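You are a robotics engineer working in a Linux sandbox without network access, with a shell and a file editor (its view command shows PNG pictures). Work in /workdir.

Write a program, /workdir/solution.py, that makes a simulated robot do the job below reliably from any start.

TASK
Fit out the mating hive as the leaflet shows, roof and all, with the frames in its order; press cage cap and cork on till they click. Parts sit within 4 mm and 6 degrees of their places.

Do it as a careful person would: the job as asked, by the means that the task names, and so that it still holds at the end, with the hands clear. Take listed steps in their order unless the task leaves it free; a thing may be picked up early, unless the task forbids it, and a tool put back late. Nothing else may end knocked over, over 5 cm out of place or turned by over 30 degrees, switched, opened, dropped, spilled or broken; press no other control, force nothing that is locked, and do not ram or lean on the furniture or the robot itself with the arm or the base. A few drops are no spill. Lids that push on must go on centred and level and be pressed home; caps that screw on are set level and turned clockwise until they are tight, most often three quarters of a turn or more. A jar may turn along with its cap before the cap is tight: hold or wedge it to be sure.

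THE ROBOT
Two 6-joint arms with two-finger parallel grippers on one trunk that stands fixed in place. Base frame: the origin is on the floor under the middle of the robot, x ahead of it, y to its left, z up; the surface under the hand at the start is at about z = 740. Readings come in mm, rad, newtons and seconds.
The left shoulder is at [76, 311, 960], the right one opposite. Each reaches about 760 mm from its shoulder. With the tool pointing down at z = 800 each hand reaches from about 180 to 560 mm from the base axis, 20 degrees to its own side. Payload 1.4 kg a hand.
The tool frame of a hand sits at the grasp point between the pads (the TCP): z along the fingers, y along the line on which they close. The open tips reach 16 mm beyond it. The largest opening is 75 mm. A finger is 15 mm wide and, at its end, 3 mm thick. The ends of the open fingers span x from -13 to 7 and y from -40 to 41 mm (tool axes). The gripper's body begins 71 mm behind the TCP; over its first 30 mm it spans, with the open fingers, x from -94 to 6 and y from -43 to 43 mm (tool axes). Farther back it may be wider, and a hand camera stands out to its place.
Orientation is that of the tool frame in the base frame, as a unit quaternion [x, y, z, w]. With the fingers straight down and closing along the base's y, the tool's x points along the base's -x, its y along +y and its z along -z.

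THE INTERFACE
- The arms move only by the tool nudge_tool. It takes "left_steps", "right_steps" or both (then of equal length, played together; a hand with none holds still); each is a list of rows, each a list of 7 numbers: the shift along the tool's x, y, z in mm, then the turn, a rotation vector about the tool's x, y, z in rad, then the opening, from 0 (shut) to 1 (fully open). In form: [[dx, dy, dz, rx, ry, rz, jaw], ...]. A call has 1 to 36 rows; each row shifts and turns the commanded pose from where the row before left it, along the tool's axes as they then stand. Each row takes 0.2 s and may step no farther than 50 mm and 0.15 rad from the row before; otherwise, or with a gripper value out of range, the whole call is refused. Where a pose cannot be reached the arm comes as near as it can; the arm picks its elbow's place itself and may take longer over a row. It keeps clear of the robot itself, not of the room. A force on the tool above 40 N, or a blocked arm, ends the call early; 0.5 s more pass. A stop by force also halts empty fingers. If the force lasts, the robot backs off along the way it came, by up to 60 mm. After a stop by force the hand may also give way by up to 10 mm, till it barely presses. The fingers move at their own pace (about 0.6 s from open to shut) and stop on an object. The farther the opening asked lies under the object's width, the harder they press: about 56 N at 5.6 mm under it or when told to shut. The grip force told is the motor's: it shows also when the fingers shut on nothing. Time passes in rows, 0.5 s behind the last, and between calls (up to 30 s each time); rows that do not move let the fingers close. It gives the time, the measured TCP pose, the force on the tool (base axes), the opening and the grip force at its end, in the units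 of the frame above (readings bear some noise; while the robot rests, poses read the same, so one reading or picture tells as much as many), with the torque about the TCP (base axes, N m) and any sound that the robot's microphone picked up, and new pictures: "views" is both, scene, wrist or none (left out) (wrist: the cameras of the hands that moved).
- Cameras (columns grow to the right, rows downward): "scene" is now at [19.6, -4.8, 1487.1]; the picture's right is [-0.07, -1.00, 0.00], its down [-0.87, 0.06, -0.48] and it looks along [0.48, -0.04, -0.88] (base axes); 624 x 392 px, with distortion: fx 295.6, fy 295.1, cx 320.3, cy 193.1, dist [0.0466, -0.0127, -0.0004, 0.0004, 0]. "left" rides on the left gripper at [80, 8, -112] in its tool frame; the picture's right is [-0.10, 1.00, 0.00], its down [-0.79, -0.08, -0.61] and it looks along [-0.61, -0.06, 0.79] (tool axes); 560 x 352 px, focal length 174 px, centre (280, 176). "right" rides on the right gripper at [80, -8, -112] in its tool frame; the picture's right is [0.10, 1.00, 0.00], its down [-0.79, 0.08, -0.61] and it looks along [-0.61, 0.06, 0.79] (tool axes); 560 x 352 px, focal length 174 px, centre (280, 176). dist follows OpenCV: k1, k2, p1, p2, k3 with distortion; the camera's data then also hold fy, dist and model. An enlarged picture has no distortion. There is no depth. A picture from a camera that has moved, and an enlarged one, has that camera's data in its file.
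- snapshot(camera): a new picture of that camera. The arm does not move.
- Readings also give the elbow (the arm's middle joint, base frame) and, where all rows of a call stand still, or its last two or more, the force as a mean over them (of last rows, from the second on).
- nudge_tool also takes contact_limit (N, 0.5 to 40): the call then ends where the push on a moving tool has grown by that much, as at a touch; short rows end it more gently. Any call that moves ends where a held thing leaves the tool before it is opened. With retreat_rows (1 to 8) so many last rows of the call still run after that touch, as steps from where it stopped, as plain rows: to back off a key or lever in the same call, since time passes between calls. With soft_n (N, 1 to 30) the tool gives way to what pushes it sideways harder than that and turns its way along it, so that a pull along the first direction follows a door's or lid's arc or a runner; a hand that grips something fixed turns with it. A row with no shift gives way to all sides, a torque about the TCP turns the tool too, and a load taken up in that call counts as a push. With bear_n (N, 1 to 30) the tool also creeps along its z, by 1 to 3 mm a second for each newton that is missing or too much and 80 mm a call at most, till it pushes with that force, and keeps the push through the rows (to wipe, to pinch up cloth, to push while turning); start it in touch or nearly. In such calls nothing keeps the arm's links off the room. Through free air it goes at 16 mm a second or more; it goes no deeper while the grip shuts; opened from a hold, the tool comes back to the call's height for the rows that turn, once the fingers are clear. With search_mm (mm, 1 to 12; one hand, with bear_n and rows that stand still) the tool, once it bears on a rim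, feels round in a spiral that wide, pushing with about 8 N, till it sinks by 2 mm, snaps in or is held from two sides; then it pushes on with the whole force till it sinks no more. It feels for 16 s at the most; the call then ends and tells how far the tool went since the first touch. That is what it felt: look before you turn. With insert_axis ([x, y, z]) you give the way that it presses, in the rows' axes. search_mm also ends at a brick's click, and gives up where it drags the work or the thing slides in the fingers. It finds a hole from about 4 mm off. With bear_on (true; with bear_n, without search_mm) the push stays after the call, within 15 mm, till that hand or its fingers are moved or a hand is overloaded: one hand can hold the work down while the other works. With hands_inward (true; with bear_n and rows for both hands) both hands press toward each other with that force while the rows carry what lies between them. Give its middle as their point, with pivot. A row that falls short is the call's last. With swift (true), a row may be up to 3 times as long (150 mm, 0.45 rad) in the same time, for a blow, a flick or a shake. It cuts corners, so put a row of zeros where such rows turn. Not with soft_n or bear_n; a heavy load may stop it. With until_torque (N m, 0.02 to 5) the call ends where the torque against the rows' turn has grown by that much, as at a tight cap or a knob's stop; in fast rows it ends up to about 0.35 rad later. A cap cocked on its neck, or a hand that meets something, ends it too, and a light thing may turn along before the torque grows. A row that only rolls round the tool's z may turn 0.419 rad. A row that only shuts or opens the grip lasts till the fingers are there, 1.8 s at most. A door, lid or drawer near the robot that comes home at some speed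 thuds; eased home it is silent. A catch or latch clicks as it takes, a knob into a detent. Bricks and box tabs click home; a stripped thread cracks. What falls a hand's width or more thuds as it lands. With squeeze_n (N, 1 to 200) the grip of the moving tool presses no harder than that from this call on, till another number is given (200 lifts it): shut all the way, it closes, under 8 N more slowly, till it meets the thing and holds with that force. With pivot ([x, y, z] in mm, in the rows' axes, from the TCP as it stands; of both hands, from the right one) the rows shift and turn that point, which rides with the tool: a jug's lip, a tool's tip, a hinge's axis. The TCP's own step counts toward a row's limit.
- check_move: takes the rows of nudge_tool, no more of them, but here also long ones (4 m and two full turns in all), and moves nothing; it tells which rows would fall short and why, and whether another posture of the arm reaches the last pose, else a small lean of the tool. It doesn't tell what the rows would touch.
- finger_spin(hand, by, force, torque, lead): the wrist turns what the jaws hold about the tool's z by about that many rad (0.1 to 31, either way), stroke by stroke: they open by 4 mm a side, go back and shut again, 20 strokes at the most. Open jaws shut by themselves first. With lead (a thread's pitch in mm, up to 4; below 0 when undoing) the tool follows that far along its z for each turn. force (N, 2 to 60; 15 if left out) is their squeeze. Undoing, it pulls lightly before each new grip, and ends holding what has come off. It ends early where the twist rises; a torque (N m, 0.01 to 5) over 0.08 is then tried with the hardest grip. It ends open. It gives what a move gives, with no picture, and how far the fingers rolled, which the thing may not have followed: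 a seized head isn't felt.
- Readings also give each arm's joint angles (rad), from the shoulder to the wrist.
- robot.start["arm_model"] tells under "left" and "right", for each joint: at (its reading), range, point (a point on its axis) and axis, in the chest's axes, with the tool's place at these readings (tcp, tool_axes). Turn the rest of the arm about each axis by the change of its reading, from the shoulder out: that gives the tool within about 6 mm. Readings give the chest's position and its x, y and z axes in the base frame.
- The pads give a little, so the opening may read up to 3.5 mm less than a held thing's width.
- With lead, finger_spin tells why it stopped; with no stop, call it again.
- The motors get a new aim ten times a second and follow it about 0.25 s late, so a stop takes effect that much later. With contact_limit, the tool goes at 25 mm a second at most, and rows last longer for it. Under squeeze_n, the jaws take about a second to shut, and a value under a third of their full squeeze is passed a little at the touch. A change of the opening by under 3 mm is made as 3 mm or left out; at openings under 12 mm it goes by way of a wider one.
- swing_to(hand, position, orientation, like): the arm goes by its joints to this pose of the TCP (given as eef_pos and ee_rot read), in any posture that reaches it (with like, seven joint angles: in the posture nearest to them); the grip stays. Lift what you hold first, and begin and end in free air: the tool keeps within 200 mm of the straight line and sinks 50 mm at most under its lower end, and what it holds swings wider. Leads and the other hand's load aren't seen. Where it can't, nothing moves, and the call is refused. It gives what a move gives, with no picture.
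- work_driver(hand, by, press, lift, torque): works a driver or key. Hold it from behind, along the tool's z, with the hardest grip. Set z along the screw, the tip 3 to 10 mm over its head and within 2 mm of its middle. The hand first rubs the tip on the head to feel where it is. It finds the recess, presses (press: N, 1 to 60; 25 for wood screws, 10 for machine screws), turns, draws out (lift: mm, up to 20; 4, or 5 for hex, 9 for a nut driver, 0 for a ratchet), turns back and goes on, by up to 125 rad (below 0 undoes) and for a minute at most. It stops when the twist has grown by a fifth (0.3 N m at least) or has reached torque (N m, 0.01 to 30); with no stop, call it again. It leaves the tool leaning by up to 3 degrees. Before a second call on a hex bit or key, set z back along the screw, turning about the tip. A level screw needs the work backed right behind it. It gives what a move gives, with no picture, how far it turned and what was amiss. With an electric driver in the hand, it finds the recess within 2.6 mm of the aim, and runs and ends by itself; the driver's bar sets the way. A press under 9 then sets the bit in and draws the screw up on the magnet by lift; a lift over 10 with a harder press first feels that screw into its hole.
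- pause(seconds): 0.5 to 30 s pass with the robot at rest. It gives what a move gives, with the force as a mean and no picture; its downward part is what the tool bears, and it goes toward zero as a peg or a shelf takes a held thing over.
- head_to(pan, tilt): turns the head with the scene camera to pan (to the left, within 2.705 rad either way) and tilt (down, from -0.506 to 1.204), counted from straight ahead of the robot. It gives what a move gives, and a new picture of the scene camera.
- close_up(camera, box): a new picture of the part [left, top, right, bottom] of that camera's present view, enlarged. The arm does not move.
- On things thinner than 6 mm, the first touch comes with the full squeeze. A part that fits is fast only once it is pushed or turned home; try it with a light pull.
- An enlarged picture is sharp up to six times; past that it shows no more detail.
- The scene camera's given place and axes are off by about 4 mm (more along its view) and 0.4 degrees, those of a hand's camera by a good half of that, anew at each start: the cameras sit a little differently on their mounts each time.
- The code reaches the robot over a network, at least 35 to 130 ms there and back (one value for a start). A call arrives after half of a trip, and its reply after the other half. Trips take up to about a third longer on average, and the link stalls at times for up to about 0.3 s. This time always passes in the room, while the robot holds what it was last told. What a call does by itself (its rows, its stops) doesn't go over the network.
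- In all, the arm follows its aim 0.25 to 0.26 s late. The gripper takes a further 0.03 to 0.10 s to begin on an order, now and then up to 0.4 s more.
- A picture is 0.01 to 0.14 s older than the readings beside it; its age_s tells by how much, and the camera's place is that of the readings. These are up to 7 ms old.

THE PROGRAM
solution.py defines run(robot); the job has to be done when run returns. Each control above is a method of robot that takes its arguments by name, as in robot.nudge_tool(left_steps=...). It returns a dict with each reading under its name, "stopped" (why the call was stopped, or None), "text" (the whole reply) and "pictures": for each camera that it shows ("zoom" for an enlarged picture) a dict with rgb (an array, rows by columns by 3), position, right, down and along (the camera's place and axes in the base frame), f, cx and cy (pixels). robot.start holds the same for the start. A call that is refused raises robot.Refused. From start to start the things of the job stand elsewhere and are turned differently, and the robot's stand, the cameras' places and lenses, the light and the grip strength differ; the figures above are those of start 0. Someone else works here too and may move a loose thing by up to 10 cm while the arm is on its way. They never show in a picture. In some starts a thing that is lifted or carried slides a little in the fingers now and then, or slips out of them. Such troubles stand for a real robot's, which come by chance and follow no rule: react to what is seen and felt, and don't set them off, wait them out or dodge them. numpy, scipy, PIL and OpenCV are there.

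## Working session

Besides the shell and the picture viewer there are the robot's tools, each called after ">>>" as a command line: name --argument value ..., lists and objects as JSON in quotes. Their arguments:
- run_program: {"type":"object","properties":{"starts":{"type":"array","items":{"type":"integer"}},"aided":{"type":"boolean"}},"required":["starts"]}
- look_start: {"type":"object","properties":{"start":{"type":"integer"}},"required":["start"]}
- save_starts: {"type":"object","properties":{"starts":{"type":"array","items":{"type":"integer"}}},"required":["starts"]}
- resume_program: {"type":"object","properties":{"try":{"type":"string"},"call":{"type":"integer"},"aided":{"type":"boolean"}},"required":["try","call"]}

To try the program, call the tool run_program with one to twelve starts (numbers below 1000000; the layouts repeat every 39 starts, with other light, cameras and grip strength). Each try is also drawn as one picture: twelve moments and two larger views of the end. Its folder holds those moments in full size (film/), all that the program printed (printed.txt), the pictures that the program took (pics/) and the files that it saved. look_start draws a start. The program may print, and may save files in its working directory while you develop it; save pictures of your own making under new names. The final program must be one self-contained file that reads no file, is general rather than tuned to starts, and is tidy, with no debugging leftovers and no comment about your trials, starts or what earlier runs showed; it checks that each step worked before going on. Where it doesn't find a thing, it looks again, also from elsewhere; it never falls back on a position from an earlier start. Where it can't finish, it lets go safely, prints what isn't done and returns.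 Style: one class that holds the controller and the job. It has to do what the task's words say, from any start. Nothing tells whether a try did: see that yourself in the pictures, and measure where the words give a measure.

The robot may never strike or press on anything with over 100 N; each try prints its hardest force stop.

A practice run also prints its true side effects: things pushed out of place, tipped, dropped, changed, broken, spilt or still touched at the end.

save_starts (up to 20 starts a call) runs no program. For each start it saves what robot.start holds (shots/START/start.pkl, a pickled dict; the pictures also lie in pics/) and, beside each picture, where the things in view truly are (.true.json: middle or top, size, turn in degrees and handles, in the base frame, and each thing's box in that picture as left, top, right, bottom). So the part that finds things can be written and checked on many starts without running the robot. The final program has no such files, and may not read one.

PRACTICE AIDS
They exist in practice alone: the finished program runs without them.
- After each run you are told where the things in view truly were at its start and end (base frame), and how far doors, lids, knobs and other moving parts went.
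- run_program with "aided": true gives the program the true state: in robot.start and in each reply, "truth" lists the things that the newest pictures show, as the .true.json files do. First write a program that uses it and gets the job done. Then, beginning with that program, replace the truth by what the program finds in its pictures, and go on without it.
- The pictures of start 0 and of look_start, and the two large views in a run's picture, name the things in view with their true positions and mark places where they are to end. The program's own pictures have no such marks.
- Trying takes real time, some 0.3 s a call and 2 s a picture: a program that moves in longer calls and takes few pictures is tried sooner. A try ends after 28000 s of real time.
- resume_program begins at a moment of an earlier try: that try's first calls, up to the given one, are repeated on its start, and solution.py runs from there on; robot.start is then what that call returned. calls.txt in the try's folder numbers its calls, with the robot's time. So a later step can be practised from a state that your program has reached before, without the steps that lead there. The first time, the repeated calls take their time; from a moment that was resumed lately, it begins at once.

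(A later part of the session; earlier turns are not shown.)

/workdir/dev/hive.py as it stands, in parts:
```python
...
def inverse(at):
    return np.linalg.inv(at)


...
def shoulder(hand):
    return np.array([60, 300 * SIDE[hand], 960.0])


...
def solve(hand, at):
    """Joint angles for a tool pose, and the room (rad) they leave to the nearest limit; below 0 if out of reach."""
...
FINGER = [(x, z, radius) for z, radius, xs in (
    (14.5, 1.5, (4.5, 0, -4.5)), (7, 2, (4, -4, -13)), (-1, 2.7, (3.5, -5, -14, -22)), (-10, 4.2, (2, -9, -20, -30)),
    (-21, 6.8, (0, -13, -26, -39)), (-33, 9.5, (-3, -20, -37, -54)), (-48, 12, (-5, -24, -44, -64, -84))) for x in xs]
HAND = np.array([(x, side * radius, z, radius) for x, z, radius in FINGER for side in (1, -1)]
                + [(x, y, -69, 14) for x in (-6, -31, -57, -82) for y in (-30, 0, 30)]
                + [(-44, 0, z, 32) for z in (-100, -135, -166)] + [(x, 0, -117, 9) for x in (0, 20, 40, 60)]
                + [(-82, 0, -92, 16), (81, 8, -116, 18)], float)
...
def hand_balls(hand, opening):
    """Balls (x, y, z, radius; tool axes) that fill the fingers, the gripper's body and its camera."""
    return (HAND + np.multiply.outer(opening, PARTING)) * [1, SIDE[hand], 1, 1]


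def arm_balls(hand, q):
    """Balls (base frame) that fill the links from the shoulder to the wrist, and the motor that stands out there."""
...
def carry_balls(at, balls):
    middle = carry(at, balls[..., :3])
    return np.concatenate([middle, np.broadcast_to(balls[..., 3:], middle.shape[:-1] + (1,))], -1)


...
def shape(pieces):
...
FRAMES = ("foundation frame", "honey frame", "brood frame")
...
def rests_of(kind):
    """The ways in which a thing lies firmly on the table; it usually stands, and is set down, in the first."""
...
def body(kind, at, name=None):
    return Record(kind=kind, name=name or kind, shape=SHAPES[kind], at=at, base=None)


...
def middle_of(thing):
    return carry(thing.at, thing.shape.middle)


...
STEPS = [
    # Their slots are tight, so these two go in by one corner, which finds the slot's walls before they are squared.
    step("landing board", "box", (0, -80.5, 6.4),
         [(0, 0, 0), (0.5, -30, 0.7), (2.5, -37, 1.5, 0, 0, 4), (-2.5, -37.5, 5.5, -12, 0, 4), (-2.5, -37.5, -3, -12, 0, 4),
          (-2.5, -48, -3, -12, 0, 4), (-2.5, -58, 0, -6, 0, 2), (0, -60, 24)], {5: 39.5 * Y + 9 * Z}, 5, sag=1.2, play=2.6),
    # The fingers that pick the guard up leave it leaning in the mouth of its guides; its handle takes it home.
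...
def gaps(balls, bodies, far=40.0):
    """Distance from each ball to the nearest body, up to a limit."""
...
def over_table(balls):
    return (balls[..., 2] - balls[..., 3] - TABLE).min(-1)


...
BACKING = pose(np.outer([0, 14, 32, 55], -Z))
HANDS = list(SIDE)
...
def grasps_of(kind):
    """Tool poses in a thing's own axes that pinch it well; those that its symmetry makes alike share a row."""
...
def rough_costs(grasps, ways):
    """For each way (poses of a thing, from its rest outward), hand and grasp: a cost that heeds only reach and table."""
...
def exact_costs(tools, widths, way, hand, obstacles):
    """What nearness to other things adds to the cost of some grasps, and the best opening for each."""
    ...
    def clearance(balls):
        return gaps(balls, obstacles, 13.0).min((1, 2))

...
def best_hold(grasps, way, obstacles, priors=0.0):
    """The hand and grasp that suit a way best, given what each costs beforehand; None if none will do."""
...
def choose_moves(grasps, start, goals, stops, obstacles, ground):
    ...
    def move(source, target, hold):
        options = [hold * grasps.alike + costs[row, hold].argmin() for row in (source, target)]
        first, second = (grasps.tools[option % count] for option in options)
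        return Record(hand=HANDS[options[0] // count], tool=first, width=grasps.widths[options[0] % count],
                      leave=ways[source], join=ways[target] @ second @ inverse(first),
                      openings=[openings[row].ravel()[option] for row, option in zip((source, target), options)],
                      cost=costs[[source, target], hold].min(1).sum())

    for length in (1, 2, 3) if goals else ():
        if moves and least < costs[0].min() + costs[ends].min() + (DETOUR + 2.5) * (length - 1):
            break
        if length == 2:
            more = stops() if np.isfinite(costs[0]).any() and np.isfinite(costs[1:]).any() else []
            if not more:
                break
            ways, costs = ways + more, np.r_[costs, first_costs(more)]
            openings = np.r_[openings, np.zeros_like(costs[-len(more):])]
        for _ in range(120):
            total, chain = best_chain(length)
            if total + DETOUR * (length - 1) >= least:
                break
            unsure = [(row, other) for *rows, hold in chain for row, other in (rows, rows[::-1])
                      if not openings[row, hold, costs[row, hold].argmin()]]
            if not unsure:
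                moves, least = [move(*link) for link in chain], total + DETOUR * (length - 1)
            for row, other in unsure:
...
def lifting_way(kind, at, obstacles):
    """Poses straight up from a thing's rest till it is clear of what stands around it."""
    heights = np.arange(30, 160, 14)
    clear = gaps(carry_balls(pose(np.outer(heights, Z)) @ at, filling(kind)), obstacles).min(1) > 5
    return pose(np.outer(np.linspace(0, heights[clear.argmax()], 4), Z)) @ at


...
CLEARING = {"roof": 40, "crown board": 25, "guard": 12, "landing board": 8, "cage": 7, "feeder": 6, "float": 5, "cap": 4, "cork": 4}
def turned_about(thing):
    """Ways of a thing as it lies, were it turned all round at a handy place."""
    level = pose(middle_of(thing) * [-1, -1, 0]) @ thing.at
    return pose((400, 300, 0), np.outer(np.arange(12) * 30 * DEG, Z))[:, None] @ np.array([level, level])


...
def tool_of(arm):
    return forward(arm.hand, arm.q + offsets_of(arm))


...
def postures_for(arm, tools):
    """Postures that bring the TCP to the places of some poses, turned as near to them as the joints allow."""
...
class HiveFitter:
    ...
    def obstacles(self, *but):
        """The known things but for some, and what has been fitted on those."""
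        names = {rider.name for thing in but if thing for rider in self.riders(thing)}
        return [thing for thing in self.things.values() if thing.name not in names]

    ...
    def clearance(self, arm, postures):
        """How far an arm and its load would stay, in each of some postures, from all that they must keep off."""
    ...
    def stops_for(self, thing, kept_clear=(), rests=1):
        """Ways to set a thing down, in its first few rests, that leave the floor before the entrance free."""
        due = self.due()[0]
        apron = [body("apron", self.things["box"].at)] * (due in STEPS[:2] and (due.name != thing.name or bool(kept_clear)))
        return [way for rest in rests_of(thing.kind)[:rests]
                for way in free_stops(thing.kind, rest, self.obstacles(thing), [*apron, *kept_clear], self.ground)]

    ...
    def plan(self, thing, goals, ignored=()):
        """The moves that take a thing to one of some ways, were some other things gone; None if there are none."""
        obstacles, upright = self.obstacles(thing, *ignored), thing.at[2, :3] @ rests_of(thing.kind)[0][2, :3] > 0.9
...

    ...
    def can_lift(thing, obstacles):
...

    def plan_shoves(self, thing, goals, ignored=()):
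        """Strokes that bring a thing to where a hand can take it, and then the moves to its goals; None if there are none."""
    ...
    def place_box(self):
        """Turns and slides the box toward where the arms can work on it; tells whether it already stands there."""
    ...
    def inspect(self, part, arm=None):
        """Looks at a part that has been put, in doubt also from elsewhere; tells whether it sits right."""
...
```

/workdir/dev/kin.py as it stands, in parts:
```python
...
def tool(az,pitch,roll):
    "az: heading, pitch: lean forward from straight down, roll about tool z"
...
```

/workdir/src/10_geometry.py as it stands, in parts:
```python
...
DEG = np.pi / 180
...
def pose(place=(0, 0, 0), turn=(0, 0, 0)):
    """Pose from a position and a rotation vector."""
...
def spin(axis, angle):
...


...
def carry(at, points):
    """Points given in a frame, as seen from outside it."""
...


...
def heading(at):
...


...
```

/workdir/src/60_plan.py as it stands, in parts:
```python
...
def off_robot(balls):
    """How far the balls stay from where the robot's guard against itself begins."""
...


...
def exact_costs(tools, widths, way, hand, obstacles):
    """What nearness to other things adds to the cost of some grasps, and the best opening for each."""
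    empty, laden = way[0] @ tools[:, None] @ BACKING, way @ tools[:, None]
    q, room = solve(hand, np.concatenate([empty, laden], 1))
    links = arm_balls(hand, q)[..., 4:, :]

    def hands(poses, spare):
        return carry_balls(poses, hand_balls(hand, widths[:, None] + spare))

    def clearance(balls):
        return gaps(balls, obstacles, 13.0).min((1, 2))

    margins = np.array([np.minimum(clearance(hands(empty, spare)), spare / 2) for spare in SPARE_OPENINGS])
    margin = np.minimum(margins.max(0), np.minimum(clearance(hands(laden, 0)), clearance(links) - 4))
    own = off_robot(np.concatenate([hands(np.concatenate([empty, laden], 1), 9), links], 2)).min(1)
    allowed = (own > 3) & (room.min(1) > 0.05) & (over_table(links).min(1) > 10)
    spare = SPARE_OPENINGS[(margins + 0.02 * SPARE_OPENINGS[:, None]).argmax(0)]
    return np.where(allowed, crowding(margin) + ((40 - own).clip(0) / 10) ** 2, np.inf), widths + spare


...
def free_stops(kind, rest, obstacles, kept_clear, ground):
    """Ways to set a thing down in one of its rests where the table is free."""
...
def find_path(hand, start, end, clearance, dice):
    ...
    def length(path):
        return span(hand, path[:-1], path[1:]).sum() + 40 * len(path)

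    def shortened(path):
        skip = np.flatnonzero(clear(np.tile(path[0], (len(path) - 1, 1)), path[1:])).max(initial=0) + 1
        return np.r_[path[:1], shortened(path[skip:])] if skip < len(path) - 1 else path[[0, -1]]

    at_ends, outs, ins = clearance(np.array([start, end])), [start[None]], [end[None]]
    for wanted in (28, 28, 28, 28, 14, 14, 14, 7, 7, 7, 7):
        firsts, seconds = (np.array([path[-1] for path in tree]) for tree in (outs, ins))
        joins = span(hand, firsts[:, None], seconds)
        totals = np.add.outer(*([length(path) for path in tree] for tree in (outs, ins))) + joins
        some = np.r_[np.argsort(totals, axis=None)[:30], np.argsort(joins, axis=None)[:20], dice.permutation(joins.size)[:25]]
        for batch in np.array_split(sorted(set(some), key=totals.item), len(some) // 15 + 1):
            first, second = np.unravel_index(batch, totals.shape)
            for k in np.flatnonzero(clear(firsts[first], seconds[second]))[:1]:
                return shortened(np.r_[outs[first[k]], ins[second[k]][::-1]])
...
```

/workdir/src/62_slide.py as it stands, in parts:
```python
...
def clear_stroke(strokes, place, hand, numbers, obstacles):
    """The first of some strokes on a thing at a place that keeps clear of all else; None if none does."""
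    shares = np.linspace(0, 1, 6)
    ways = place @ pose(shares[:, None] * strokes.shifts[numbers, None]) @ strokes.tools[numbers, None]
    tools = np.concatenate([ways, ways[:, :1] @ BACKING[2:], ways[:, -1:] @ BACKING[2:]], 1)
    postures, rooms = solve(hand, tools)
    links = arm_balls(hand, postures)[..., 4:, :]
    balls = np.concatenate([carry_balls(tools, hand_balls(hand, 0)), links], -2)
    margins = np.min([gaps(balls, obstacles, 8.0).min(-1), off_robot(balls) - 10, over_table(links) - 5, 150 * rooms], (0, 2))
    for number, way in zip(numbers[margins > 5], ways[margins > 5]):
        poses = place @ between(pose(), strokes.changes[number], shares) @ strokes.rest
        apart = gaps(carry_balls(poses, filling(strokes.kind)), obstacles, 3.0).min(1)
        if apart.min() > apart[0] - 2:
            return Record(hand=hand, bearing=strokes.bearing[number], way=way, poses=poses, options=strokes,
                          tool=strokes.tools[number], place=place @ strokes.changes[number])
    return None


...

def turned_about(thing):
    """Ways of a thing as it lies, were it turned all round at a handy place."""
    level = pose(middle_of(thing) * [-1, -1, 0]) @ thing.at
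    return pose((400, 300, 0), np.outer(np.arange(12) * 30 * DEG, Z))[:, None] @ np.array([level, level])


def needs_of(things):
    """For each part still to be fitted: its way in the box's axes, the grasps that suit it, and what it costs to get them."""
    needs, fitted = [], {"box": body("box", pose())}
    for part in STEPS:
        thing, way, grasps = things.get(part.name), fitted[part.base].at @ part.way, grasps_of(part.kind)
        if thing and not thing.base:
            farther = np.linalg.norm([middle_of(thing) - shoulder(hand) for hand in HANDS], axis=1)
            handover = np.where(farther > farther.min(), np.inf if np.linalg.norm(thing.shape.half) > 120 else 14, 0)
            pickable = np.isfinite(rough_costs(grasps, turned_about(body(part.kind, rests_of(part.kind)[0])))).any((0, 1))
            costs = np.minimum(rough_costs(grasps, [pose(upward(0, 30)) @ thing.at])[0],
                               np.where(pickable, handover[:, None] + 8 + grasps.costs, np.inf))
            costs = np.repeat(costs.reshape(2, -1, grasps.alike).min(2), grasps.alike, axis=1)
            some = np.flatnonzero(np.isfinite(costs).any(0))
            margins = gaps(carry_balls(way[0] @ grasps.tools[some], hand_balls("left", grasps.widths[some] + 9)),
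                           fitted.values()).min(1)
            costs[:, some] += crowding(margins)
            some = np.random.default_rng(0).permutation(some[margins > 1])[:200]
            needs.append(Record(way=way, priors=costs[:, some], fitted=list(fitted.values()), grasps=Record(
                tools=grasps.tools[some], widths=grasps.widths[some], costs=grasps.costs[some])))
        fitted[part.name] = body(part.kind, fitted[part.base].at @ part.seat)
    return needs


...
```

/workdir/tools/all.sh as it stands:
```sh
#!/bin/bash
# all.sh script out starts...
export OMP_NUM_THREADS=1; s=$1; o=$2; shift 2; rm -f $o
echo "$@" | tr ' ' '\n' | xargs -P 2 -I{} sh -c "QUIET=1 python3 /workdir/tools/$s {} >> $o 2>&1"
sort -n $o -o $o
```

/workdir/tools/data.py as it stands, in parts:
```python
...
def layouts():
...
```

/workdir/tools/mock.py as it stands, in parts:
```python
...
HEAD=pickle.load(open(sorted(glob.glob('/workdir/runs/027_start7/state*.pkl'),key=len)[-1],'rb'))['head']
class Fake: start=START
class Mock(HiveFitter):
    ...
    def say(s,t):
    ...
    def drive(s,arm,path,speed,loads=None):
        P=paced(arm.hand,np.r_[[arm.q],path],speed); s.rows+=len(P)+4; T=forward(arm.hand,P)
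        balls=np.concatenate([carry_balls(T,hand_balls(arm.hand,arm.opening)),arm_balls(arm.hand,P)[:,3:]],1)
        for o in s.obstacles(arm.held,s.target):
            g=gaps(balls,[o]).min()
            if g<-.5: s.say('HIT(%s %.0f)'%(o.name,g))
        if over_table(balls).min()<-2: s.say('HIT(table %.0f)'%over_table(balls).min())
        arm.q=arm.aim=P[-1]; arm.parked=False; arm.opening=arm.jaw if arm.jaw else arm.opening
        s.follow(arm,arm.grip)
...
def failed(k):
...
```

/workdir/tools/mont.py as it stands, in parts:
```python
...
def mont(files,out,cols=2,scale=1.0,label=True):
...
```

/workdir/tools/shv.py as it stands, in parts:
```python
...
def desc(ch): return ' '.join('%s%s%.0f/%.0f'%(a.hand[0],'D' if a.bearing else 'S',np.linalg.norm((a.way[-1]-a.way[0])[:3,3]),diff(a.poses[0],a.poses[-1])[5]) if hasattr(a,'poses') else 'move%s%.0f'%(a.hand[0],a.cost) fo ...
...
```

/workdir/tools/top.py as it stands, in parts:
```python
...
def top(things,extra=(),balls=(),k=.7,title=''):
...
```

```bash
cd /workdir/tools; timeout 570 ./all.sh mock.py /tmp/m.txt 0 1 4 10 13 21 28 ; cat /tmp/m.txt | cut -c1-700
```

```text
0 94s sim840 looks93 stop(cork,r2) draw(landi,l60,-0) shove(landi,l60,-23) shove(guard,l40,18) drag(box) stop(feede,l4) stop(landi,l14) lan:l14 shove(guard,l60,38) gua:l11 gua:l14 fou:l5 bro:l4 sec:l4 hon:l4 fee:l5 flo:r13 cro:r3 stop(cage,l16) cag:l4 cor:r3 cap:r7 roo:r6
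1 120s sim331 looks34 stop(float,l4) drag(box) draw(landi,r80,0) HIT(table -8) HIT(table -8) HIT(table -4) stop(landi,r10) drag(box) drag(box) stop(cap,r9) stop(landi,r7) lan:r9 drag(box) FAIL(no hand can bring the guard to its place)
4 115s sim1038 looks109 stop(feede,r2) stop(cap,r3) stop(cork,l2) draw(landi,l40,0) draw(guard,l40,-0) shove(guard,l20,-3) draw(guard,l40,0) draw(guard,l120,0) drag(box) drag(box) lan:l10 draw(guard,l40,0) draw(guard,l120,0) shove(guard,l120,69) stop(guard,l8) gua:l9 gua:r2 fou:l7 bro:l7 sec:l7 hon:l7 fee:r5 flo:l13 cro:r2 stop(cage,l7) cag:l7 cor:l11 cap:r7 roo:r12
10 79s sim201 looks23 stop(landi,r4) stop(cap,r3) drag(box) drag(box) stop(landi,r2) lan:r2 FAIL(no hand can bring the guard to its place)
13 64s sim223 looks22 stop(cork,l4) HIT(box -4) shove(guard,l60,-26) draw(guard,l120,0) shove(guard,l100,-25) drag(box) stop(landi,l16) lan:r4 FAIL(no hand can bring the guard to its place)
21 83s sim903 looks97 stop(float,l2) stop(cork,r2) shove(guard,l60,24) stop(guard,l8) stop(guard,l10) drag(box) stop(landi,l18) stop(landi,l5) lan:l13 gua:l10 gua:r2 fou:l7 bro:l7 sec:l7 hon:l7 fee:l7 flo:l8 cro:r3 cag:l7 cor:r4 cap:r7 shove(roof,r120,-17) roo:r10
28 120s sim951 looks103 stop(float,l2) stop(cap,r3) stop(cork,r2) draw(landi,l40,-0) draw(guard,l40,0) shove(guard,l40,-22) shove(guard,l40,-21) drag(box) stop(landi,l10) lan:l13 stop(guard,l13) gua:l11 gua:r4 fou:l7 bro:l7 sec:l6 hon:l5 fee:l5 flo:l6 stop(crown,r1) cro:r3 cag:l5 cor:r3 cap:r7 draw(roof,r120,-0) roo:r4
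```

```bash
cd /workdir/tools; export OMP_NUM_THREADS=1; cat > /tmp/t.py <<'E'
import sys; sys.path[:0]=['/workdir/tools']
from shv import *
ims=[]
for k in (1,10,13):
    m=failed(k); g=m.things['guard']; way=m.things['box'].at@STEPS[1].way; G=grasps_of('guard'); ob=m.obstacles(g)
    h=best_hold(G,way,ob); print(k,'goal hold',h and (h.hand,h.cost),'lift',m.can_lift(g,ob),'stops',len(m.stops_for(g)))
    h=best_hold(G,lifting_way('guard',g.at,ob),ob); print('  start',h and (h.hand,h.cost),middle_of(g))
    r=m.plan(g,m.stops_for(g)); print('  to stop',r and desc(r))
    ims.append(top(m.obstacles(),k=.36,title=str(k)))
mont(ims,'/tmp/m.png',3)
E
python3 /tmp/t.py
```

```text
1 goal hold ('left', np.float64(3.1674019888259495)) lift False stops 165
  start None [733.98  44.01 746.3 ]
  to stop None
10 goal hold ('right', np.float64(0.602461144043045)) lift True stops 205
  start ('left', np.float64(2.9639382236271583)) [427.98 350.99 746.3 ]
  to stop movel5
13 goal hold ('right', np.float64(0.602461144043045)) lift True stops 203
  start ('left', np.float64(3.5484080680521677)) [472.17 401.51 746.17]
  to stop movel7
```

View /tmp/m.png

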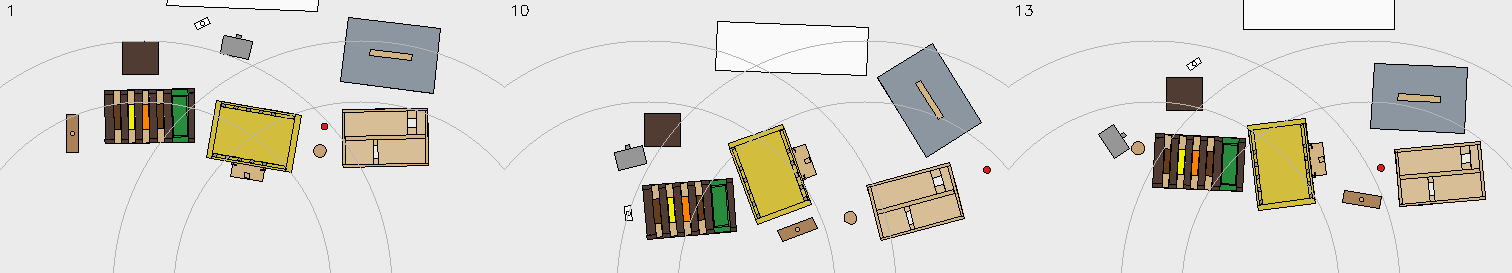

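```bash
cd /workdir/tools; export OMP_NUM_THREADS=1; cat > /tmp/t.py <<'E'
import sys; sys.path[:0]=['/workdir/tools']
from shv import *
for k in (10,13):
    m=failed(k); g=m.things['guard']; way=m.things['box'].at@STEPS[1].way; G=grasps_of('guard'); ob=m.obstacles(g)
    pick=np.isfinite(rough_costs(G,turned_about(body('guard',rests_of('guard')[0])))).any((0,1))
    R=rough_costs(G,[way])[0]; print(k,len(G.tools),'pickable',pick.sum(),'goal',np.isfinite(R).sum(1),'both',(np.isfinite(R)&pick).sum(1))
    stops=m.stops_for(g); C=rough_costs(G,stops); print(' stops',len(stops),np.unique(np.array([s[0,:2,3] for s in stops]).round(-1),axis=0)[::6].tolist())
    st=rough_costs(G,[lifting_way('guard',g.at,ob)])[0]
    for side,h in enumerate(HANDS):
        some=np.flatnonzero(np.isfinite(R[side])&pick)
        if len(some):
            e,_=exact_costs(G.tools[some],G.widths[some],way,h,ob); ok=some[np.isfinite(e)]; print('  ',h,'exact ok',len(ok),'stops for these',np.isfinite(C[:,side][:,ok]).any(1).sum())
            S=np.flatnonzero(np.isfinite(C[:,side][:,ok]).any(1))
            for s in S[:12]: print('      ',stops[s][0,:2,3].round(),round(heading(stops[s][0])/DEG),np.isfinite(C[s]).sum(1),(np.isfinite(C[s])&np.isfinite(st)).sum(1))
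    print('  start',np.isfinite(st).sum(1),[ (G.tools[i,:3,3].round().tolist(),G.tools[i,:3,2].round(1).tolist()) for i in np.flatnonzero(np.isfinite(st[0]))[::8]])
E
python3 /tmp/t.py
```

```text
10 1010 pickable 232 goal [  4 160] both [  3 104]
 stops 205 [[220.0, -680.0], [250.0, 510.0], [280.0, -640.0], [340.0, 440.0], [380.0, 360.0], [400.0, -260.0], [410.0, -230.0], [420.0, 420.0], [430.0, 450.0], [440.0, -180.0], [450.0, -230.0], [460.0, -240.0], [470.0, -230.0], [480.0, -280.0], [490.0, -350.0], [490.0, 450.0], [500.0, -200.0], [510.0, -230.0], [520.0, -220.0], [520.0, 140.0], [530.0, 130.0], [540.0, -260.0], [550.0, -270.0], [550.0, 430.0], [570.0, -270.0], [570.0, 490.0], [580.0, 120.0], [590.0, 350.0], [600.0, -280.0], [620.0, 280.0], [630.0, 410.0], [670.0, 270.0]]
   left exact ok 0 stops for these 0
   right exact ok 5 stops for these 47
       [ 430. -229.] 0 [ 0 83] [0 0]
       [ 415. -233.] 30 [ 0 50] [0 0]
       [ 415. -287.] 150 [42 20] [0 0]
       [ 430. -291.] 180 [108  77] [0 0]
       [ 445. -287.] -150 [205  89] [0 0]
       [ 457. -245.] -60 [25 46] [0 0]
       [ 445. -233.] -30 [ 0 79] [0 0]
       [ 470. -289.] 0 [ 0 83] [0 0]
       [ 470. -351.] 180 [67 79] [0 0]
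       [ 485. -347.] -150 [98 90] [0 0]
       [ 501. -320.] -90 [ 32 152] [0 0]
       [ 497. -305.] -60 [ 6 65] [0 0]
  start [3 0] [([0.0, -17.0, 56.0], [0.0, -0.7, -0.7])]
13 1010 pickable 232 goal [ 11 168] both [  0 101]
 stops 203 [[280.0, 380.0], [360.0, 380.0], [400.0, -240.0], [420.0, 360.0], [450.0, -230.0], [460.0, 440.0], [510.0, -250.0], [520.0, -240.0], [530.0, -690.0], [540.0, -240.0], [550.0, -250.0], [560.0, 440.0], [570.0, 130.0], [580.0, -40.0], [580.0, 100.0], [590.0, -50.0], [600.0, -240.0], [600.0, -100.0], [610.0, -150.0], [610.0, 90.0], [630.0, -150.0], [630.0, 90.0], [640.0, 20.0], [640.0, 440.0], [650.0, 50.0], [660.0, -200.0], [660.0, -80.0], [670.0, -170.0], [690.0, -250.0], [690.0, 390.0], [700.0, 420.0], [720.0, -240.0]]
   right exact ok 6 stops for these 45
       [ 570. -189.] 0 [ 0 75] [0 0]
       [ 585. -247.] -150 [139  81] [0 0]
       [ 601. -220.] -90 [ 54 190] [37  0]
       [ 597. -205.] -60 [ 22 165] [22  0]
       [ 585. -193.] -30 [ 0 81] [0 0]
       [ 430. -229.] 0 [ 0 83] [0 0]
       [ 415. -233.] 30 [ 0 50] [0 0]
       [ 415. -287.] 150 [42 20] [0 0]
       [ 430. -291.] 180 [108  77] [0 0]
       [ 445. -287.] -150 [205  89] [23  0]
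       [ 457. -245.] -60 [25 46] [25  0]
       [ 445. -233.] -30 [ 0 79] [0 0]
  start [47  0] [([0.0, -14.0, 59.0], [0.0, -0.7, -0.7]), ([-26.0, -2.0, 51.0], [0.6, 0.0, -0.8]), ([-36.0, -2.0, 41.0], [0.9, 0.0, -0.5]), ([-35.0, -2.0, 43.0], [0.6, 0.0, -0.8]), ([28.0, -2.0, 53.0], [0.6, 0.0, -0.8]), ([-36.0, -2.0, 52.0], [0.7, 0.0, -0.7])]
```

```bash
cd /workdir/tools; export OMP_NUM_THREADS=1; cat > /tmp/t.py <<'E'
import sys; sys.path[:0]=['/workdir/tools']
from shv import *
import inspect
src=inspect.getsource(choose_moves)
for name,s in [('it600',src.replace('range(120)','range(600)')),('len4',src.replace('(1, 2, 3)','(1, 2, 3, 4)'))]:
  exec(s,hive.__dict__)
  for k in (10,13):
    m=failed(k); g=m.things['guard']; way=m.things['box'].at@STEPS[1].way
    t=time.time(); r=m.plan(g,[way]); print(name,k,'%.0fs'%(time.time()-t),r and [(a.hand[0],round(a.cost),a.join[0,:2,3].round().tolist(),round(heading(a.join[0])/DEG)) for a in r])
E
python3 /tmp/t.py
```

```text
it600 10 1s None
it600 13 1s None
len4 10 1s None
len4 13 1s None
```

```bash
cd /workdir/tools; export OMP_NUM_THREADS=1; cat > /tmp/t.py <<'E'
import sys; sys.path[:0]=['/workdir/tools']
from shv import *
for k in (10,13):
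    m=failed(k); g=m.things['guard']; way=m.things['box'].at@STEPS[1].way; G=grasps_of('guard'); ob=m.obstacles(g)
    def ex(w,side,mask=True):
        R=rough_costs(G,[w])[0][side]; some=np.flatnonzero(np.isfinite(R)&mask); out=np.full(len(R),np.inf)
        if len(some): out[some]=R[some]+exact_costs(G.tools[some],G.widths[some],w,HANDS[side],ob)[0]
        return out
    pick=np.isfinite(rough_costs(G,turned_about(body('guard',rests_of('guard')[0])))).any((0,1))
    goal=ex(way,1,pick); ok=np.isfinite(goal); print(k,[(G.tools[i,:3,3].round().tolist(),G.tools[i,:3,2].round(1).tolist(),round(goal[i]),round(G.costs[i],1)) for i in np.flatnonzero(ok)])
    stops=m.stops_for(g); good=[(s[0,:2,3].round().tolist(),round(heading(s[0])/DEG),round(e.min()),round(min(ex(s,0).min(),999))) for s in stops for e in [ex(s,1,ok)] if np.isfinite(e).any()]
    print(len(good),good[:14])
    R=rough_costs(G,[way])[0][1]; some=np.flatnonzero(np.isfinite(R)&pick); tools=way[:,None]@G.tools[some]
    for o in ob:
        gp=gaps(carry_balls(tools,hand_balls('right',G.widths[some]+0)),[o]).min((0,2))
        if gp.min()<5: print('   ',o.name,np.percentile(gp,[10,50,90,100]))
E
python3 /tmp/t.py
```

```text
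10 [([0.0, -15.0, 60.0], [0.0, -0.6, -0.8], 2, np.float64(1.6)), ([0.0, -13.0, 63.0], [0.0, -0.6, -0.8], 2, np.float64(1.9)), ([29.0, -2.0, 61.0], [0.2, 0.0, -1.0], 4, np.float64(1.5)), ([-35.0, -2.0, 61.0], [0.2, 0.0, -1.0], 4, np.float64(1.5)), ([-32.0, -2.0, 61.0], [0.0, 0.0, -1.0], 4, np.float64(1.6))]
27 [([430.0, -229.0], 0, 2, 999), ([415.0, -233.0], 30, 2, 999), ([415.0, -287.0], 150, 6, 999), ([445.0, -233.0], -30, 4, 999), ([470.0, -351.0], 180, 2, 999), ([485.0, -347.0], -150, 2, 999), ([497.0, -305.0], -60, 5, 999), ([485.0, -293.0], -30, 5, 999), ([510.0, -229.0], 0, 4, 999), ([510.0, -291.0], 180, 2, 999), ([541.0, -260.0], -90, 16, 999), ([537.0, -245.0], -60, 3, 999), ([525.0, -233.0], -30, 3, 999), ([550.0, -169.0], 0, 2, 999)]
    box [-5.07 -0.25  4.52  9.93]
13 [([0.0, -15.0, 60.0], [0.0, -0.6, -0.8], 4, np.float64(1.6)), ([0.0, -13.0, 63.0], [0.0, -0.6, -0.8], 4, np.float64(1.9)), ([29.0, -2.0, 61.0], [0.2, 0.0, -1.0], 4, np.float64(1.5)), ([32.0, -2.0, 61.0], [0.0, 0.0, -1.0], 4, np.float64(1.6)), ([-35.0, -2.0, 61.0], [0.2, 0.0, -1.0], 4, np.float64(1.5)), ([-32.0, -2.0, 61.0], [0.0, 0.0, -1.0], 4, np.float64(1.6))]
10 [([430.0, -229.0], 0, 5, 999), ([445.0, -233.0], -30, 8, 999), ([645.0, -153.0], -30, 7, 999), ([630.0, -69.0], 0, 4, 999), ([645.0, -73.0], -30, 3, 999), ([577.0, -675.0], -120, 3, 999), ([581.0, -660.0], -90, 3, 999), ([577.0, -645.0], -60, 4, 999), ([717.0, -125.0], -60, 5, 999), ([705.0, -113.0], -30, 4, 999)]
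    box [-5.15 -0.28  4.62  9.93]
```

```bash
cd /workdir; cat > /tmp/e.py <<'E'
import sys; sys.path[:0]=['/workdir/tools','/workdir']; from ed import *
sub('62_slide.py','''            handover = np.where(farther > farther.min(), np.inf if np.linalg.norm(thing.shape.half) > 120 else 14, 0)
''','''            handover = np.where(farther > farther.min() + 40, HANDOVERS.get(part.kind, 14), 0)
''')
sub('62_slide.py','''

def turned_about(''','''HANDOVERS = {"roof": np.inf, "crown board": np.inf, "guard": 60}  # the cost of passing a thing to the other hand


def turned_about(''')
sub('/workdir/tools/mock.py',"s.say('HIT(table %.0f)'%over_table(balls).min())","s.say('HIT(table %.0f %s)'%(over_table(balls).min(),where()))")
sub('/workdir/tools/mock.py',"s.say('HIT(%s %.0f)'%(o.name,g))","s.say('HIT(%s %.0f %s)'%(o.name,g,where()))")
sub('/workdir/tools/mock.py',"class Fake:","def where(): return '<'.join('%s:%d'%(f.name,f.lineno) for f in traceback.extract_stack()[-3:-5:-1])\nclass Fake:")
E
python3 /tmp/e.py; python3 build.py; cd tools;  timeout 570 ./all.sh mock.py /tmp/m.txt 1 10 13 9 11 16 36 5; cat /tmp/m.txt | cut -c1-700
```

```text
1 116s sim331 looks34 stop(float,l4) drag(box) draw(landi,r80,0) HIT(table -8 glide:1899<shove:2420) HIT(table -8 glide:1899<shove:2423) HIT(table -4 glide:1899<shove:2426) stop(landi,r10) drag(box) drag(box) stop(cap,r9) stop(landi,r7) lan:r9 drag(box) FAIL(no hand can bring the guard to its place)
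5 98s sim291 looks32 stop(feede,r1) drag(box) drag(box) stop(float,l3) shove(landi,l60,-13) stop(landi,l12) stop(landi,l5) lan:l12 drag(box) FAIL(no hand can bring the guard to its place)
9 9s sim0 looks0 stop(cork,r17) EDGE FAIL(the right arm finds no way)
10 36s sim1061 looks122 stop(cap,r3) HIT(box -2 travel:1933<pinch:2250) stop(landi,r4) drag(box) stop(feede,l1) stop(landi,r2) lan:r9 stop(guard,l5) gua:l8 gua:r1 stop(found,l3) fou:l9 stop(brood,l3) bro:l10 stop(secon,l3) sec:r8 stop(honey,l3) hon:r4 fee:l10 stop(float,r15) flo:r3 stop(crown,r5) cro:r2 stop(cage,l4) cag:l7 stop(cork,r4) cor:r3 cap:r5 roo:r6
11 24s sim548 looks58 stop(float,l20) drag(box) stop(landi,r3) lan:r2 gua:l7 gua:r2 fou:l3 bro:l3 sec:l3 hon:l4 fee:l5 flo:l4 cro:r4 FAIL(no hand can bring the cage to its place)
13 75s sim879 looks98 stop(landi,l10) draw(guard,l120,-0) drag(box) stop(cork,l4) stop(landi,l9) lan:l11 stop(guard,l6) gua:l8 gua:r1 fou:l13 bro:l15 sec:l14 stop(honey,l3) hon:r5 fee:r8 flo:r6 stop(crown,r7) cro:r3 cag:l14 cor:l14 cap:r6 shove(roof,r120,21) roo:r6
16 101s sim141 looks16 stop(float,l5) stop(feede,l3) drag(box) draw(cage,r20,-0) drag(box) FAIL(no hand can bring the landing board to its place)
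36 97s sim888 looks94 stop(float,r2) stop(cork,r2) drag(box) draw(landi,r60,0) drag(box) draw(landi,l20,0) stop(landi,r12) stop(landi,r5) EDGE lan:r21 gua:l10 gua:r7 fou:l7 bro:l7 sec:l7 hon:l7 fee:l8 flo:r3 cro:r4 cag:l16 cor:r3 cap:r6 shove(roof,r80,2) roo:r10
```

```bash
cd /workdir; cat > /tmp/e.py <<'E'
import sys; sys.path[:0]=['/workdir/tools','/workdir']; from ed import *
sub('62_slide.py','''    links = arm_balls(hand, postures)[..., 4:, :]
    balls = np.concatenate([carry_balls(tools, hand_balls(hand, 0)), links], -2)
    margins = np.min([gaps(balls, obstacles, 8.0).min(-1), off_robot(balls) - 10, over_table(links) - 5, 150 * rooms], (0, 2))
''','''    balls = np.concatenate([carry_balls(tools, hand_balls(hand, 0)), arm_balls(hand, postures)[..., 4:, :]], -2)
    margins = np.min([gaps(balls, obstacles, 8.0).min(-1), off_robot(balls) - 10, over_table(balls[..., 2 * len(FINGER):, :]),
                      150 * rooms], (0, 2))
''')
sub('60_plan.py','''    own = off_robot(np.concatenate([hands(np.concatenate([empty, laden], 1), 9), links], 2)).min(1)
    allowed = (own > 3) & (room.min(1) > 0.05) & (over_table(links).min(1) > 10)
''','''    balls = np.concatenate([hands(np.concatenate([empty, laden], 1), 9), links], 2)
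    own = off_robot(balls).min(1)
    allowed = (own > 3) & (room.min(1) > 0.05) & (over_table(balls[:, :, 2 * len(FINGER):]).min(1) > 6)
''')
E
python3 /tmp/e.py; python3 build.py; cd tools; python3 -c "
from data import *
mont([cv2.imread('/tmp/f/%d.png'%k) for k in (1,5,9,11,16)],'/tmp/m.png',3)"
```

```text
(no output)
```

View /tmp/m.png

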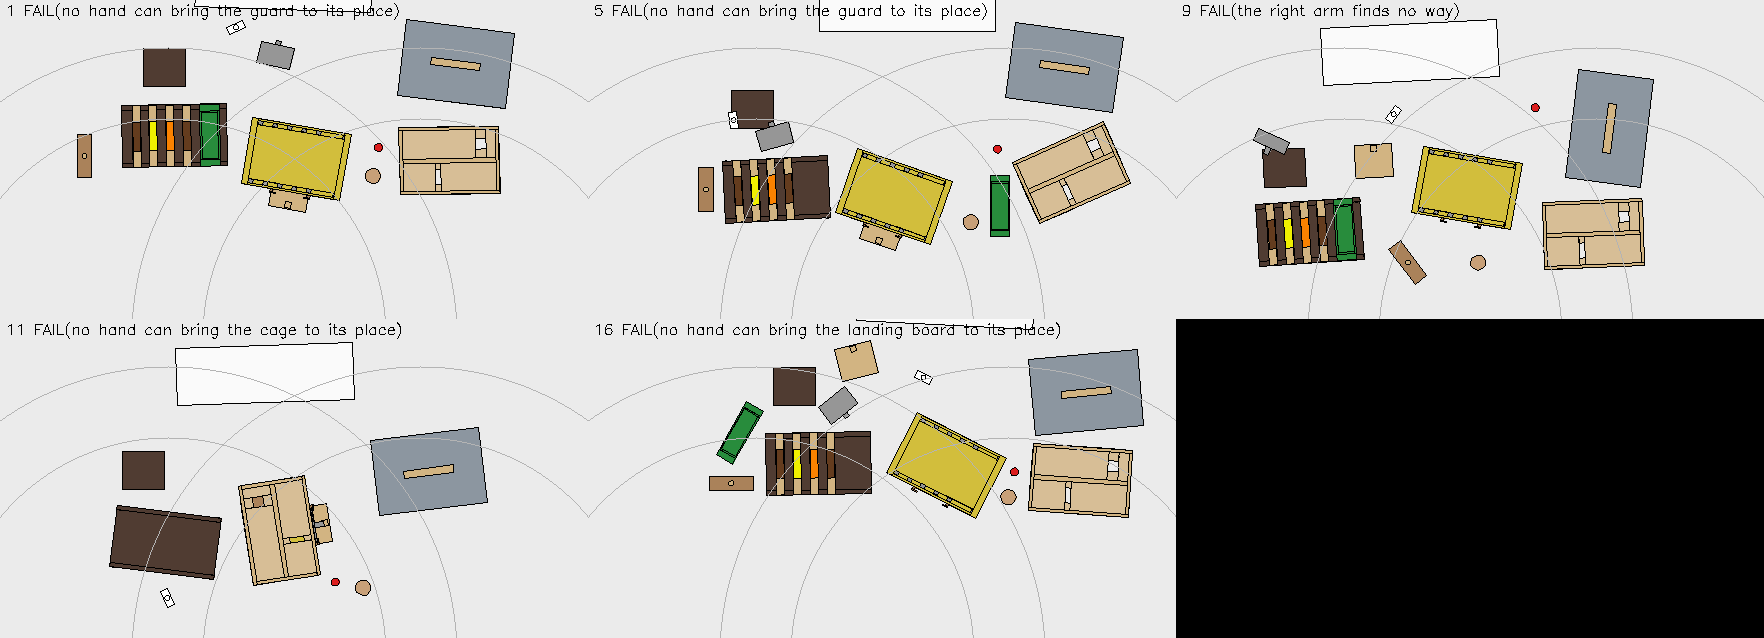

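```bash
cd /workdir/tools; export OMP_NUM_THREADS=1; cat > /tmp/t.py <<'E'
import sys; sys.path[:0]=['/workdir/tools']
from shv import *
m=failed(11); g=m.things['cage']; G=grasps_of('cage'); ob=m.obstacles(g); way=lifting_way('cage',g.at,ob); print(middle_of(g),way[:,2,3])
for side,h in enumerate(HANDS):
    R=rough_costs(G,[way])[0][side]; some=np.flatnonzero(np.isfinite(R)); print(h,len(some))
    if not len(some): continue
    tools=np.concatenate([way[0]@G.tools[some,None]@BACKING,way@G.tools[some,None]],1); q,room=solve(h,tools)
    hb=carry_balls(tools,hand_balls(h,G.widths[some,None]+9)); lb=arm_balls(h,q)[...,4:,:]
    M=np.c_[off_robot(hb).min(1),off_robot(lb).min(1),gaps(hb,ob).min((1,2)),gaps(lb,ob).min((1,2)),room.min(1)*100]
    for i in np.argsort(-M.min(1))[:5]: print(M[i].round(),tools[i,0,:3,2],tools[i,0,:3,0],off_robot(hb)[i].round())
m=Mock(9,True)
import hive
try: m.place_box()
except RuntimeError as e: print(e)
a=m.arms['right']; print(a.q,m.clearance(a,a.q[None]),tool_of(a).round(2),a.held and a.held.name, a.origin.join[0,:3,3])
e=postures_for(a,a.origin.join[-1:]@inverse(a.grip)); print(e,m.clearance(a,e))
E
python3 /tmp/t.py
```

```text
[197.  303.  776.5] [740. 750. 760. 770.]
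left 267
[-6. 40. -7. 40. 55.] [-0.19 -0.08 -0.98] [-0.89 -0.4   0.21] [-3. -0. -1. -4. -3. -3. -3. -6.]
[ -7.  40. -10.  40.  54.] [-0.19 -0.08 -0.98] [-0.89 -0.4   0.21] [-2.  0. -2. -4. -2. -2. -4. -7.]
[ -1.  40. -11.  40.  40.] [-0.37 -0.17 -0.91] [-0.83 -0.37  0.41] [14. 13. 11.  9. 14. 10.  5. -1.]
[ -6.  40. -11.  40.  57.] [-0.19 -0.08 -0.98] [-0.89 -0.4   0.21] [-4. -1. -0. -3. -4. -4. -4. -6.]
[ -0.  40. -11.  40.  42.] [-0.37 -0.17 -0.91] [-0.83 -0.37  0.41] [14. 13. 11.  9. 14. 10.  5. -0.]
right 56
[-27.  40.  -4.  40.  29.] [-0.3   0.68 -0.67] [ 0.27 -0.61 -0.74] [-26. -27. -22. -25. -26. -26. -23. -26.]
[-27.  40.  -4.  40.  29.] [-0.3   0.68 -0.67] [ 0.27 -0.61 -0.74] [-26. -27. -22. -25. -26. -26. -23. -26.]
[-27.  10. -17. -17.  70.] [-0.39  0.87 -0.31] [ 0.13 -0.28 -0.95] [-26. -26. -22. -22. -26. -22. -27. -26.]
[-27.  10. -17. -17.  70.] [-0.39  0.87 -0.31] [ 0.13 -0.28 -0.95] [-26. -26. -22. -22. -26. -22. -27. -26.]
[-27.  31.  -9.  32.  58.] [-0.35  0.79 -0.5 ] [ 0.2  -0.46 -0.87] [-26. -21. -27. -26. -26. -24. -24. -27.]
   stop(cork,r17)
   EDGE
the right arm finds no wayTraceback (most recent call last):
  File "/tmp/t.py", line 15, in <module>
    a=m.arms['right']; print(a.q,m.clearance(a,a.q[None]),tool_of(a).round(2),a.held and a.held.name, a.origin.join[0,:3,3])
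                                                                                                      ^^^^^^^^^^^^^
AttributeError: 'NoneType' object has no attribute 'join'
```

```bash
cd /workdir/tools; export OMP_NUM_THREADS=1; cat > /tmp/t.py <<'E'
import sys; sys.path[:0]=['/workdir/tools']
from shv import *
m=failed(11); g=m.things['cage']; ob=m.obstacles(g); D=np.random.default_rng(0); N=60000; h='left'
print(m.things['rack'].at[:3,3],heading(m.things['rack'].at)/DEG,carry(inverse(m.things['rack'].at),g.at[:3,3]))
for z,dep in ((69,13),(69,10),(62,10)):
  T=pose(g.at[:3,3]+z*Z,np.outer(D.uniform(0,6.3,N),Z))@spin(Y,np.pi+D.uniform(-1.3,1.3,N))@spin(X,D.uniform(-.15,.15,N))@pose(-dep*Z)
  q,room=solve(h,T); T,q,room=T[room>.05],q[room>.05],room[room>.05]
  hb=carry_balls(T,hand_balls(h,20)); lb=arm_balls(h,q)[...,4:,:]
  M=np.c_[off_robot(hb).min(1),off_robot(lb).min(1),gaps(hb,ob).min(1),gaps(lb,ob).min(1),room*100]
  for i in np.argsort(-M.min(1))[:3]: print(z,dep,M[i].round(),T[i,:3,2],T[i,:3,0],HAND[gaps(hb[i],ob).argmin()],HAND[off_robot(hb[i:i+1,:,None]).argmin()])
print([(k,middle_of(t).round().tolist(),n) for k,W in (layouts().items() if hasattr(layouts(),'items') else enumerate(layouts())) for n,t in W.items() if middle_of(t)[0]<250])
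m=Mock(9,True); c=m.things['cork']; mv=m.plan(c,m.stops_for(c))[0]; T=c.at@mv.tool@BACKING; a=m.arms[mv.hand]; a.jaw=a.opening=mv.openings[0]; e=postures_for(a,T); print(mv.hand,mv.cost,T[0].round(2),e,m.clearance(a,e))
E
python3 /tmp/t.py
```

```text
[329. 307. 740.] -97.0 [  20.06 -130.53    0.  ]Traceback (most recent call last):
  File "/tmp/t.py", line 9, in <module>
    M=np.c_[off_robot(hb).min(1),off_robot(lb).min(1),gaps(hb,ob).min(1),gaps(lb,ob).min(1),room*100]
            ~~~~~~~~~~~~~~~~~^^^
    return umr_minimum(a, axis, None, out, keepdims, initial, where)
numpy.exceptions.AxisError: axis 1 is out of bounds for array of dimension 1
```

```bash
cd /workdir/tools; export OMP_NUM_THREADS=1; sed -i 's/off_robot(hb).min(1),off_robot(lb).min(1)/off_robot(hb),off_robot(lb)/' /tmp/t.py; python3 /tmp/t.py
```

```text
[329. 307. 740.] -97.0 [  20.06 -130.53    0.  ]
69 13 [ 7. 40.  6. 19. 41.] [-0.21 -0.85 -0.48] [-0.04 -0.48  0.87] [-31. -30. -69.  14.] [ -6.  30. -69.  14.]
69 13 [ 6. 40.  6. 23. 27.] [-0.2  -0.93 -0.3 ] [-0.03 -0.31  0.95] [ -6. -30. -69.  14.] [  40.    0. -117.    9.]
69 13 [ 5. 40.  6. 22. 36.] [-0.19 -0.89 -0.42] [-0.05 -0.42  0.91] [ -6. -30. -69.  14.] [  20.    0. -117.    9.]
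69 10 [ 5. 40.  5. 17. 39.] [-0.2  -0.87 -0.44] [-0.07 -0.44  0.9 ] [ -6. -30. -69.  14.] [  20.    0. -117.    9.]
69 10 [ 6. 40.  5. 20. 31.] [-0.21 -0.92 -0.34] [-0.04 -0.34  0.94] [ -6. -30. -69.  14.] [  40.    0. -117.    9.]
69 10 [ 6. 40.  5. 18. 37.] [-0.2  -0.89 -0.41] [-0.06 -0.41  0.91] [ -6. -30. -69.  14.] [  20.    0. -117.    9.]
62 10 [ 6. 40.  6. 20. 29.] [-0.21 -0.93 -0.3 ] [-0.03 -0.3   0.95] [ -6. -30. -69.  14.] [  40.    0. -117.    9.]
62 10 [ 7. 40.  5. 19. 29.] [-0.21 -0.93 -0.3 ] [-0.04 -0.3   0.95] [-82. -30. -69.  14.] [  40.    0. -117.    9.]
62 10 [ 7. 40.  5. 19. 32.] [-0.21 -0.91 -0.34] [-0.04 -0.34  0.94] [ -6. -30. -69.  14.] [  40.    0. -117.    9.]
[(3, [240.0, 89.0, 782.0], 'float'), (9, [236.0, 149.0, 782.0], 'float'), (9, [236.0, -18.0, 752.0], 'cork'), (10, [224.0, -114.0, 782.0], 'float'), (11, [238.0, 76.0, 782.0], 'float'), (11, [197.0, 303.0, 776.0], 'cage'), (11, [235.0, -97.0, 746.0], 'cap'), (11, [221.0, -163.0, 752.0], 'cork'), (33, [239.0, 15.0, 782.0], 'float'), (33, [237.0, -59.0, 752.0], 'cork')]
right 16.540497271016292 [[ -0.25  -0.96  -0.11 236.11]
 [ -0.88   0.28  -0.39 -17.61]
 [  0.41   0.    -0.91 758.91]
 [  0.     0.     0.     1.  ]] [[ 1.08  1.06  1.29  1.21 -0.09 -0.19]
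 [ 1.08  1.05  1.24  1.26 -0.08 -0.19]
 [ 1.09  1.05  1.18  1.33 -0.08 -0.19]
 [ 1.09  1.05  1.08  1.42 -0.08 -0.18]] [ 2.34 12.9  13.5   4.1 ]
```

```bash
cd /workdir; cat > /tmp/e.py <<'E'
import sys; sys.path[:0]=['/workdir/tools','/workdir']; from ed import *
sub('60_plan.py','14, 14, 14, 7, 7, 7, 7):','14, 14, 14, 7, 7, 7, 7, 3, 3, 3):')
E
python3 /tmp/e.py; python3 build.py; cd tools; export OMP_NUM_THREADS=1; cat > /tmp/t.py <<'E'
import sys; sys.path[:0]=['/workdir/tools']
from shv import *
for k,name in ((16,'landing board'),(5,'guard'),(1,'guard')):
  for var in ('fixed','shift','noframes'):
    m=Mock(k); g=m.things[name]
    if var=='fixed': print(k,middle_of(g),[round(np.linalg.norm((middle_of(g)-shoulder(h))[:2])) for h in HANDS],g.at[2,:3])
    for t in [t for t in m.things.values() if t is not g and (t.kind in CLEARING or t.kind=='box' or var=='noframes' and t.kind in FRAMES)]: del m.things[t.name]
    if var=='shift':
        for t in m.things.values():
            if t.kind in('rack',*FRAMES): t.at=pose(-35*X)@t.at
    m.things['box']=body('box',pose((400,-500,740)))
    goals=free_stops(g.kind,rests_of(g.kind)[0],m.obstacles(g),[],m.ground)
    t=time.time(); r=m.plan(g,goals) or m.plan_shoves(g,goals); print(k,var,'%.0fs'%(time.time()-t),r and desc(r),flush=True)
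E
python3 /tmp/t.py; QUIET=1 python3 mock.py 9
```

```text
16 [761.  62. 753.] [740, 789] [0. 0. 1.]
16 fixed 24s None
16 shift 25s lD40/-0 lD40/-0 lD120/-0 rD60/-0 mover10
16 noframes 24s None
5 [540.98 257.99 746.3 ] [483, 737] [0.   0.87 0.5 ]
5 fixed 17s None
5 shift 16s lS80/-52 lS80/-39 movel4
5 noframes 16s lS60/-30 lS40/-20 lS80/-32 movel16
1 [733.98  44.01 746.3 ] [721, 757] [0.   0.87 0.5 ]
1 fixed 15s rS40/-18 lS40/-3 lD40/-0 rS40/-10 lD120/-0 rS60/-30 mover11
1 shift 16s rS40/-18 lS40/-3 lD120/-0 lS40/-6 lS60/-32 rD80/-0 mover12
1 noframes 16s rS40/-18 lS40/-3 lD40/-0 rS40/-10 lD120/-0 rS60/-30 mover11
9 26s sim792 looks88 stop(cork,r17) drag(box) stop(feede,l1) stop(landi,l3) lan:l11 gua:l6 gua:l9 fou:l11 stop(brood,l2) bro:l4 sec:l4 hon:l4 fee:l3 stop(float,l6) flo:l3 cro:r1 cag:l4 cor:r3 cap:r6 roo:r3
```

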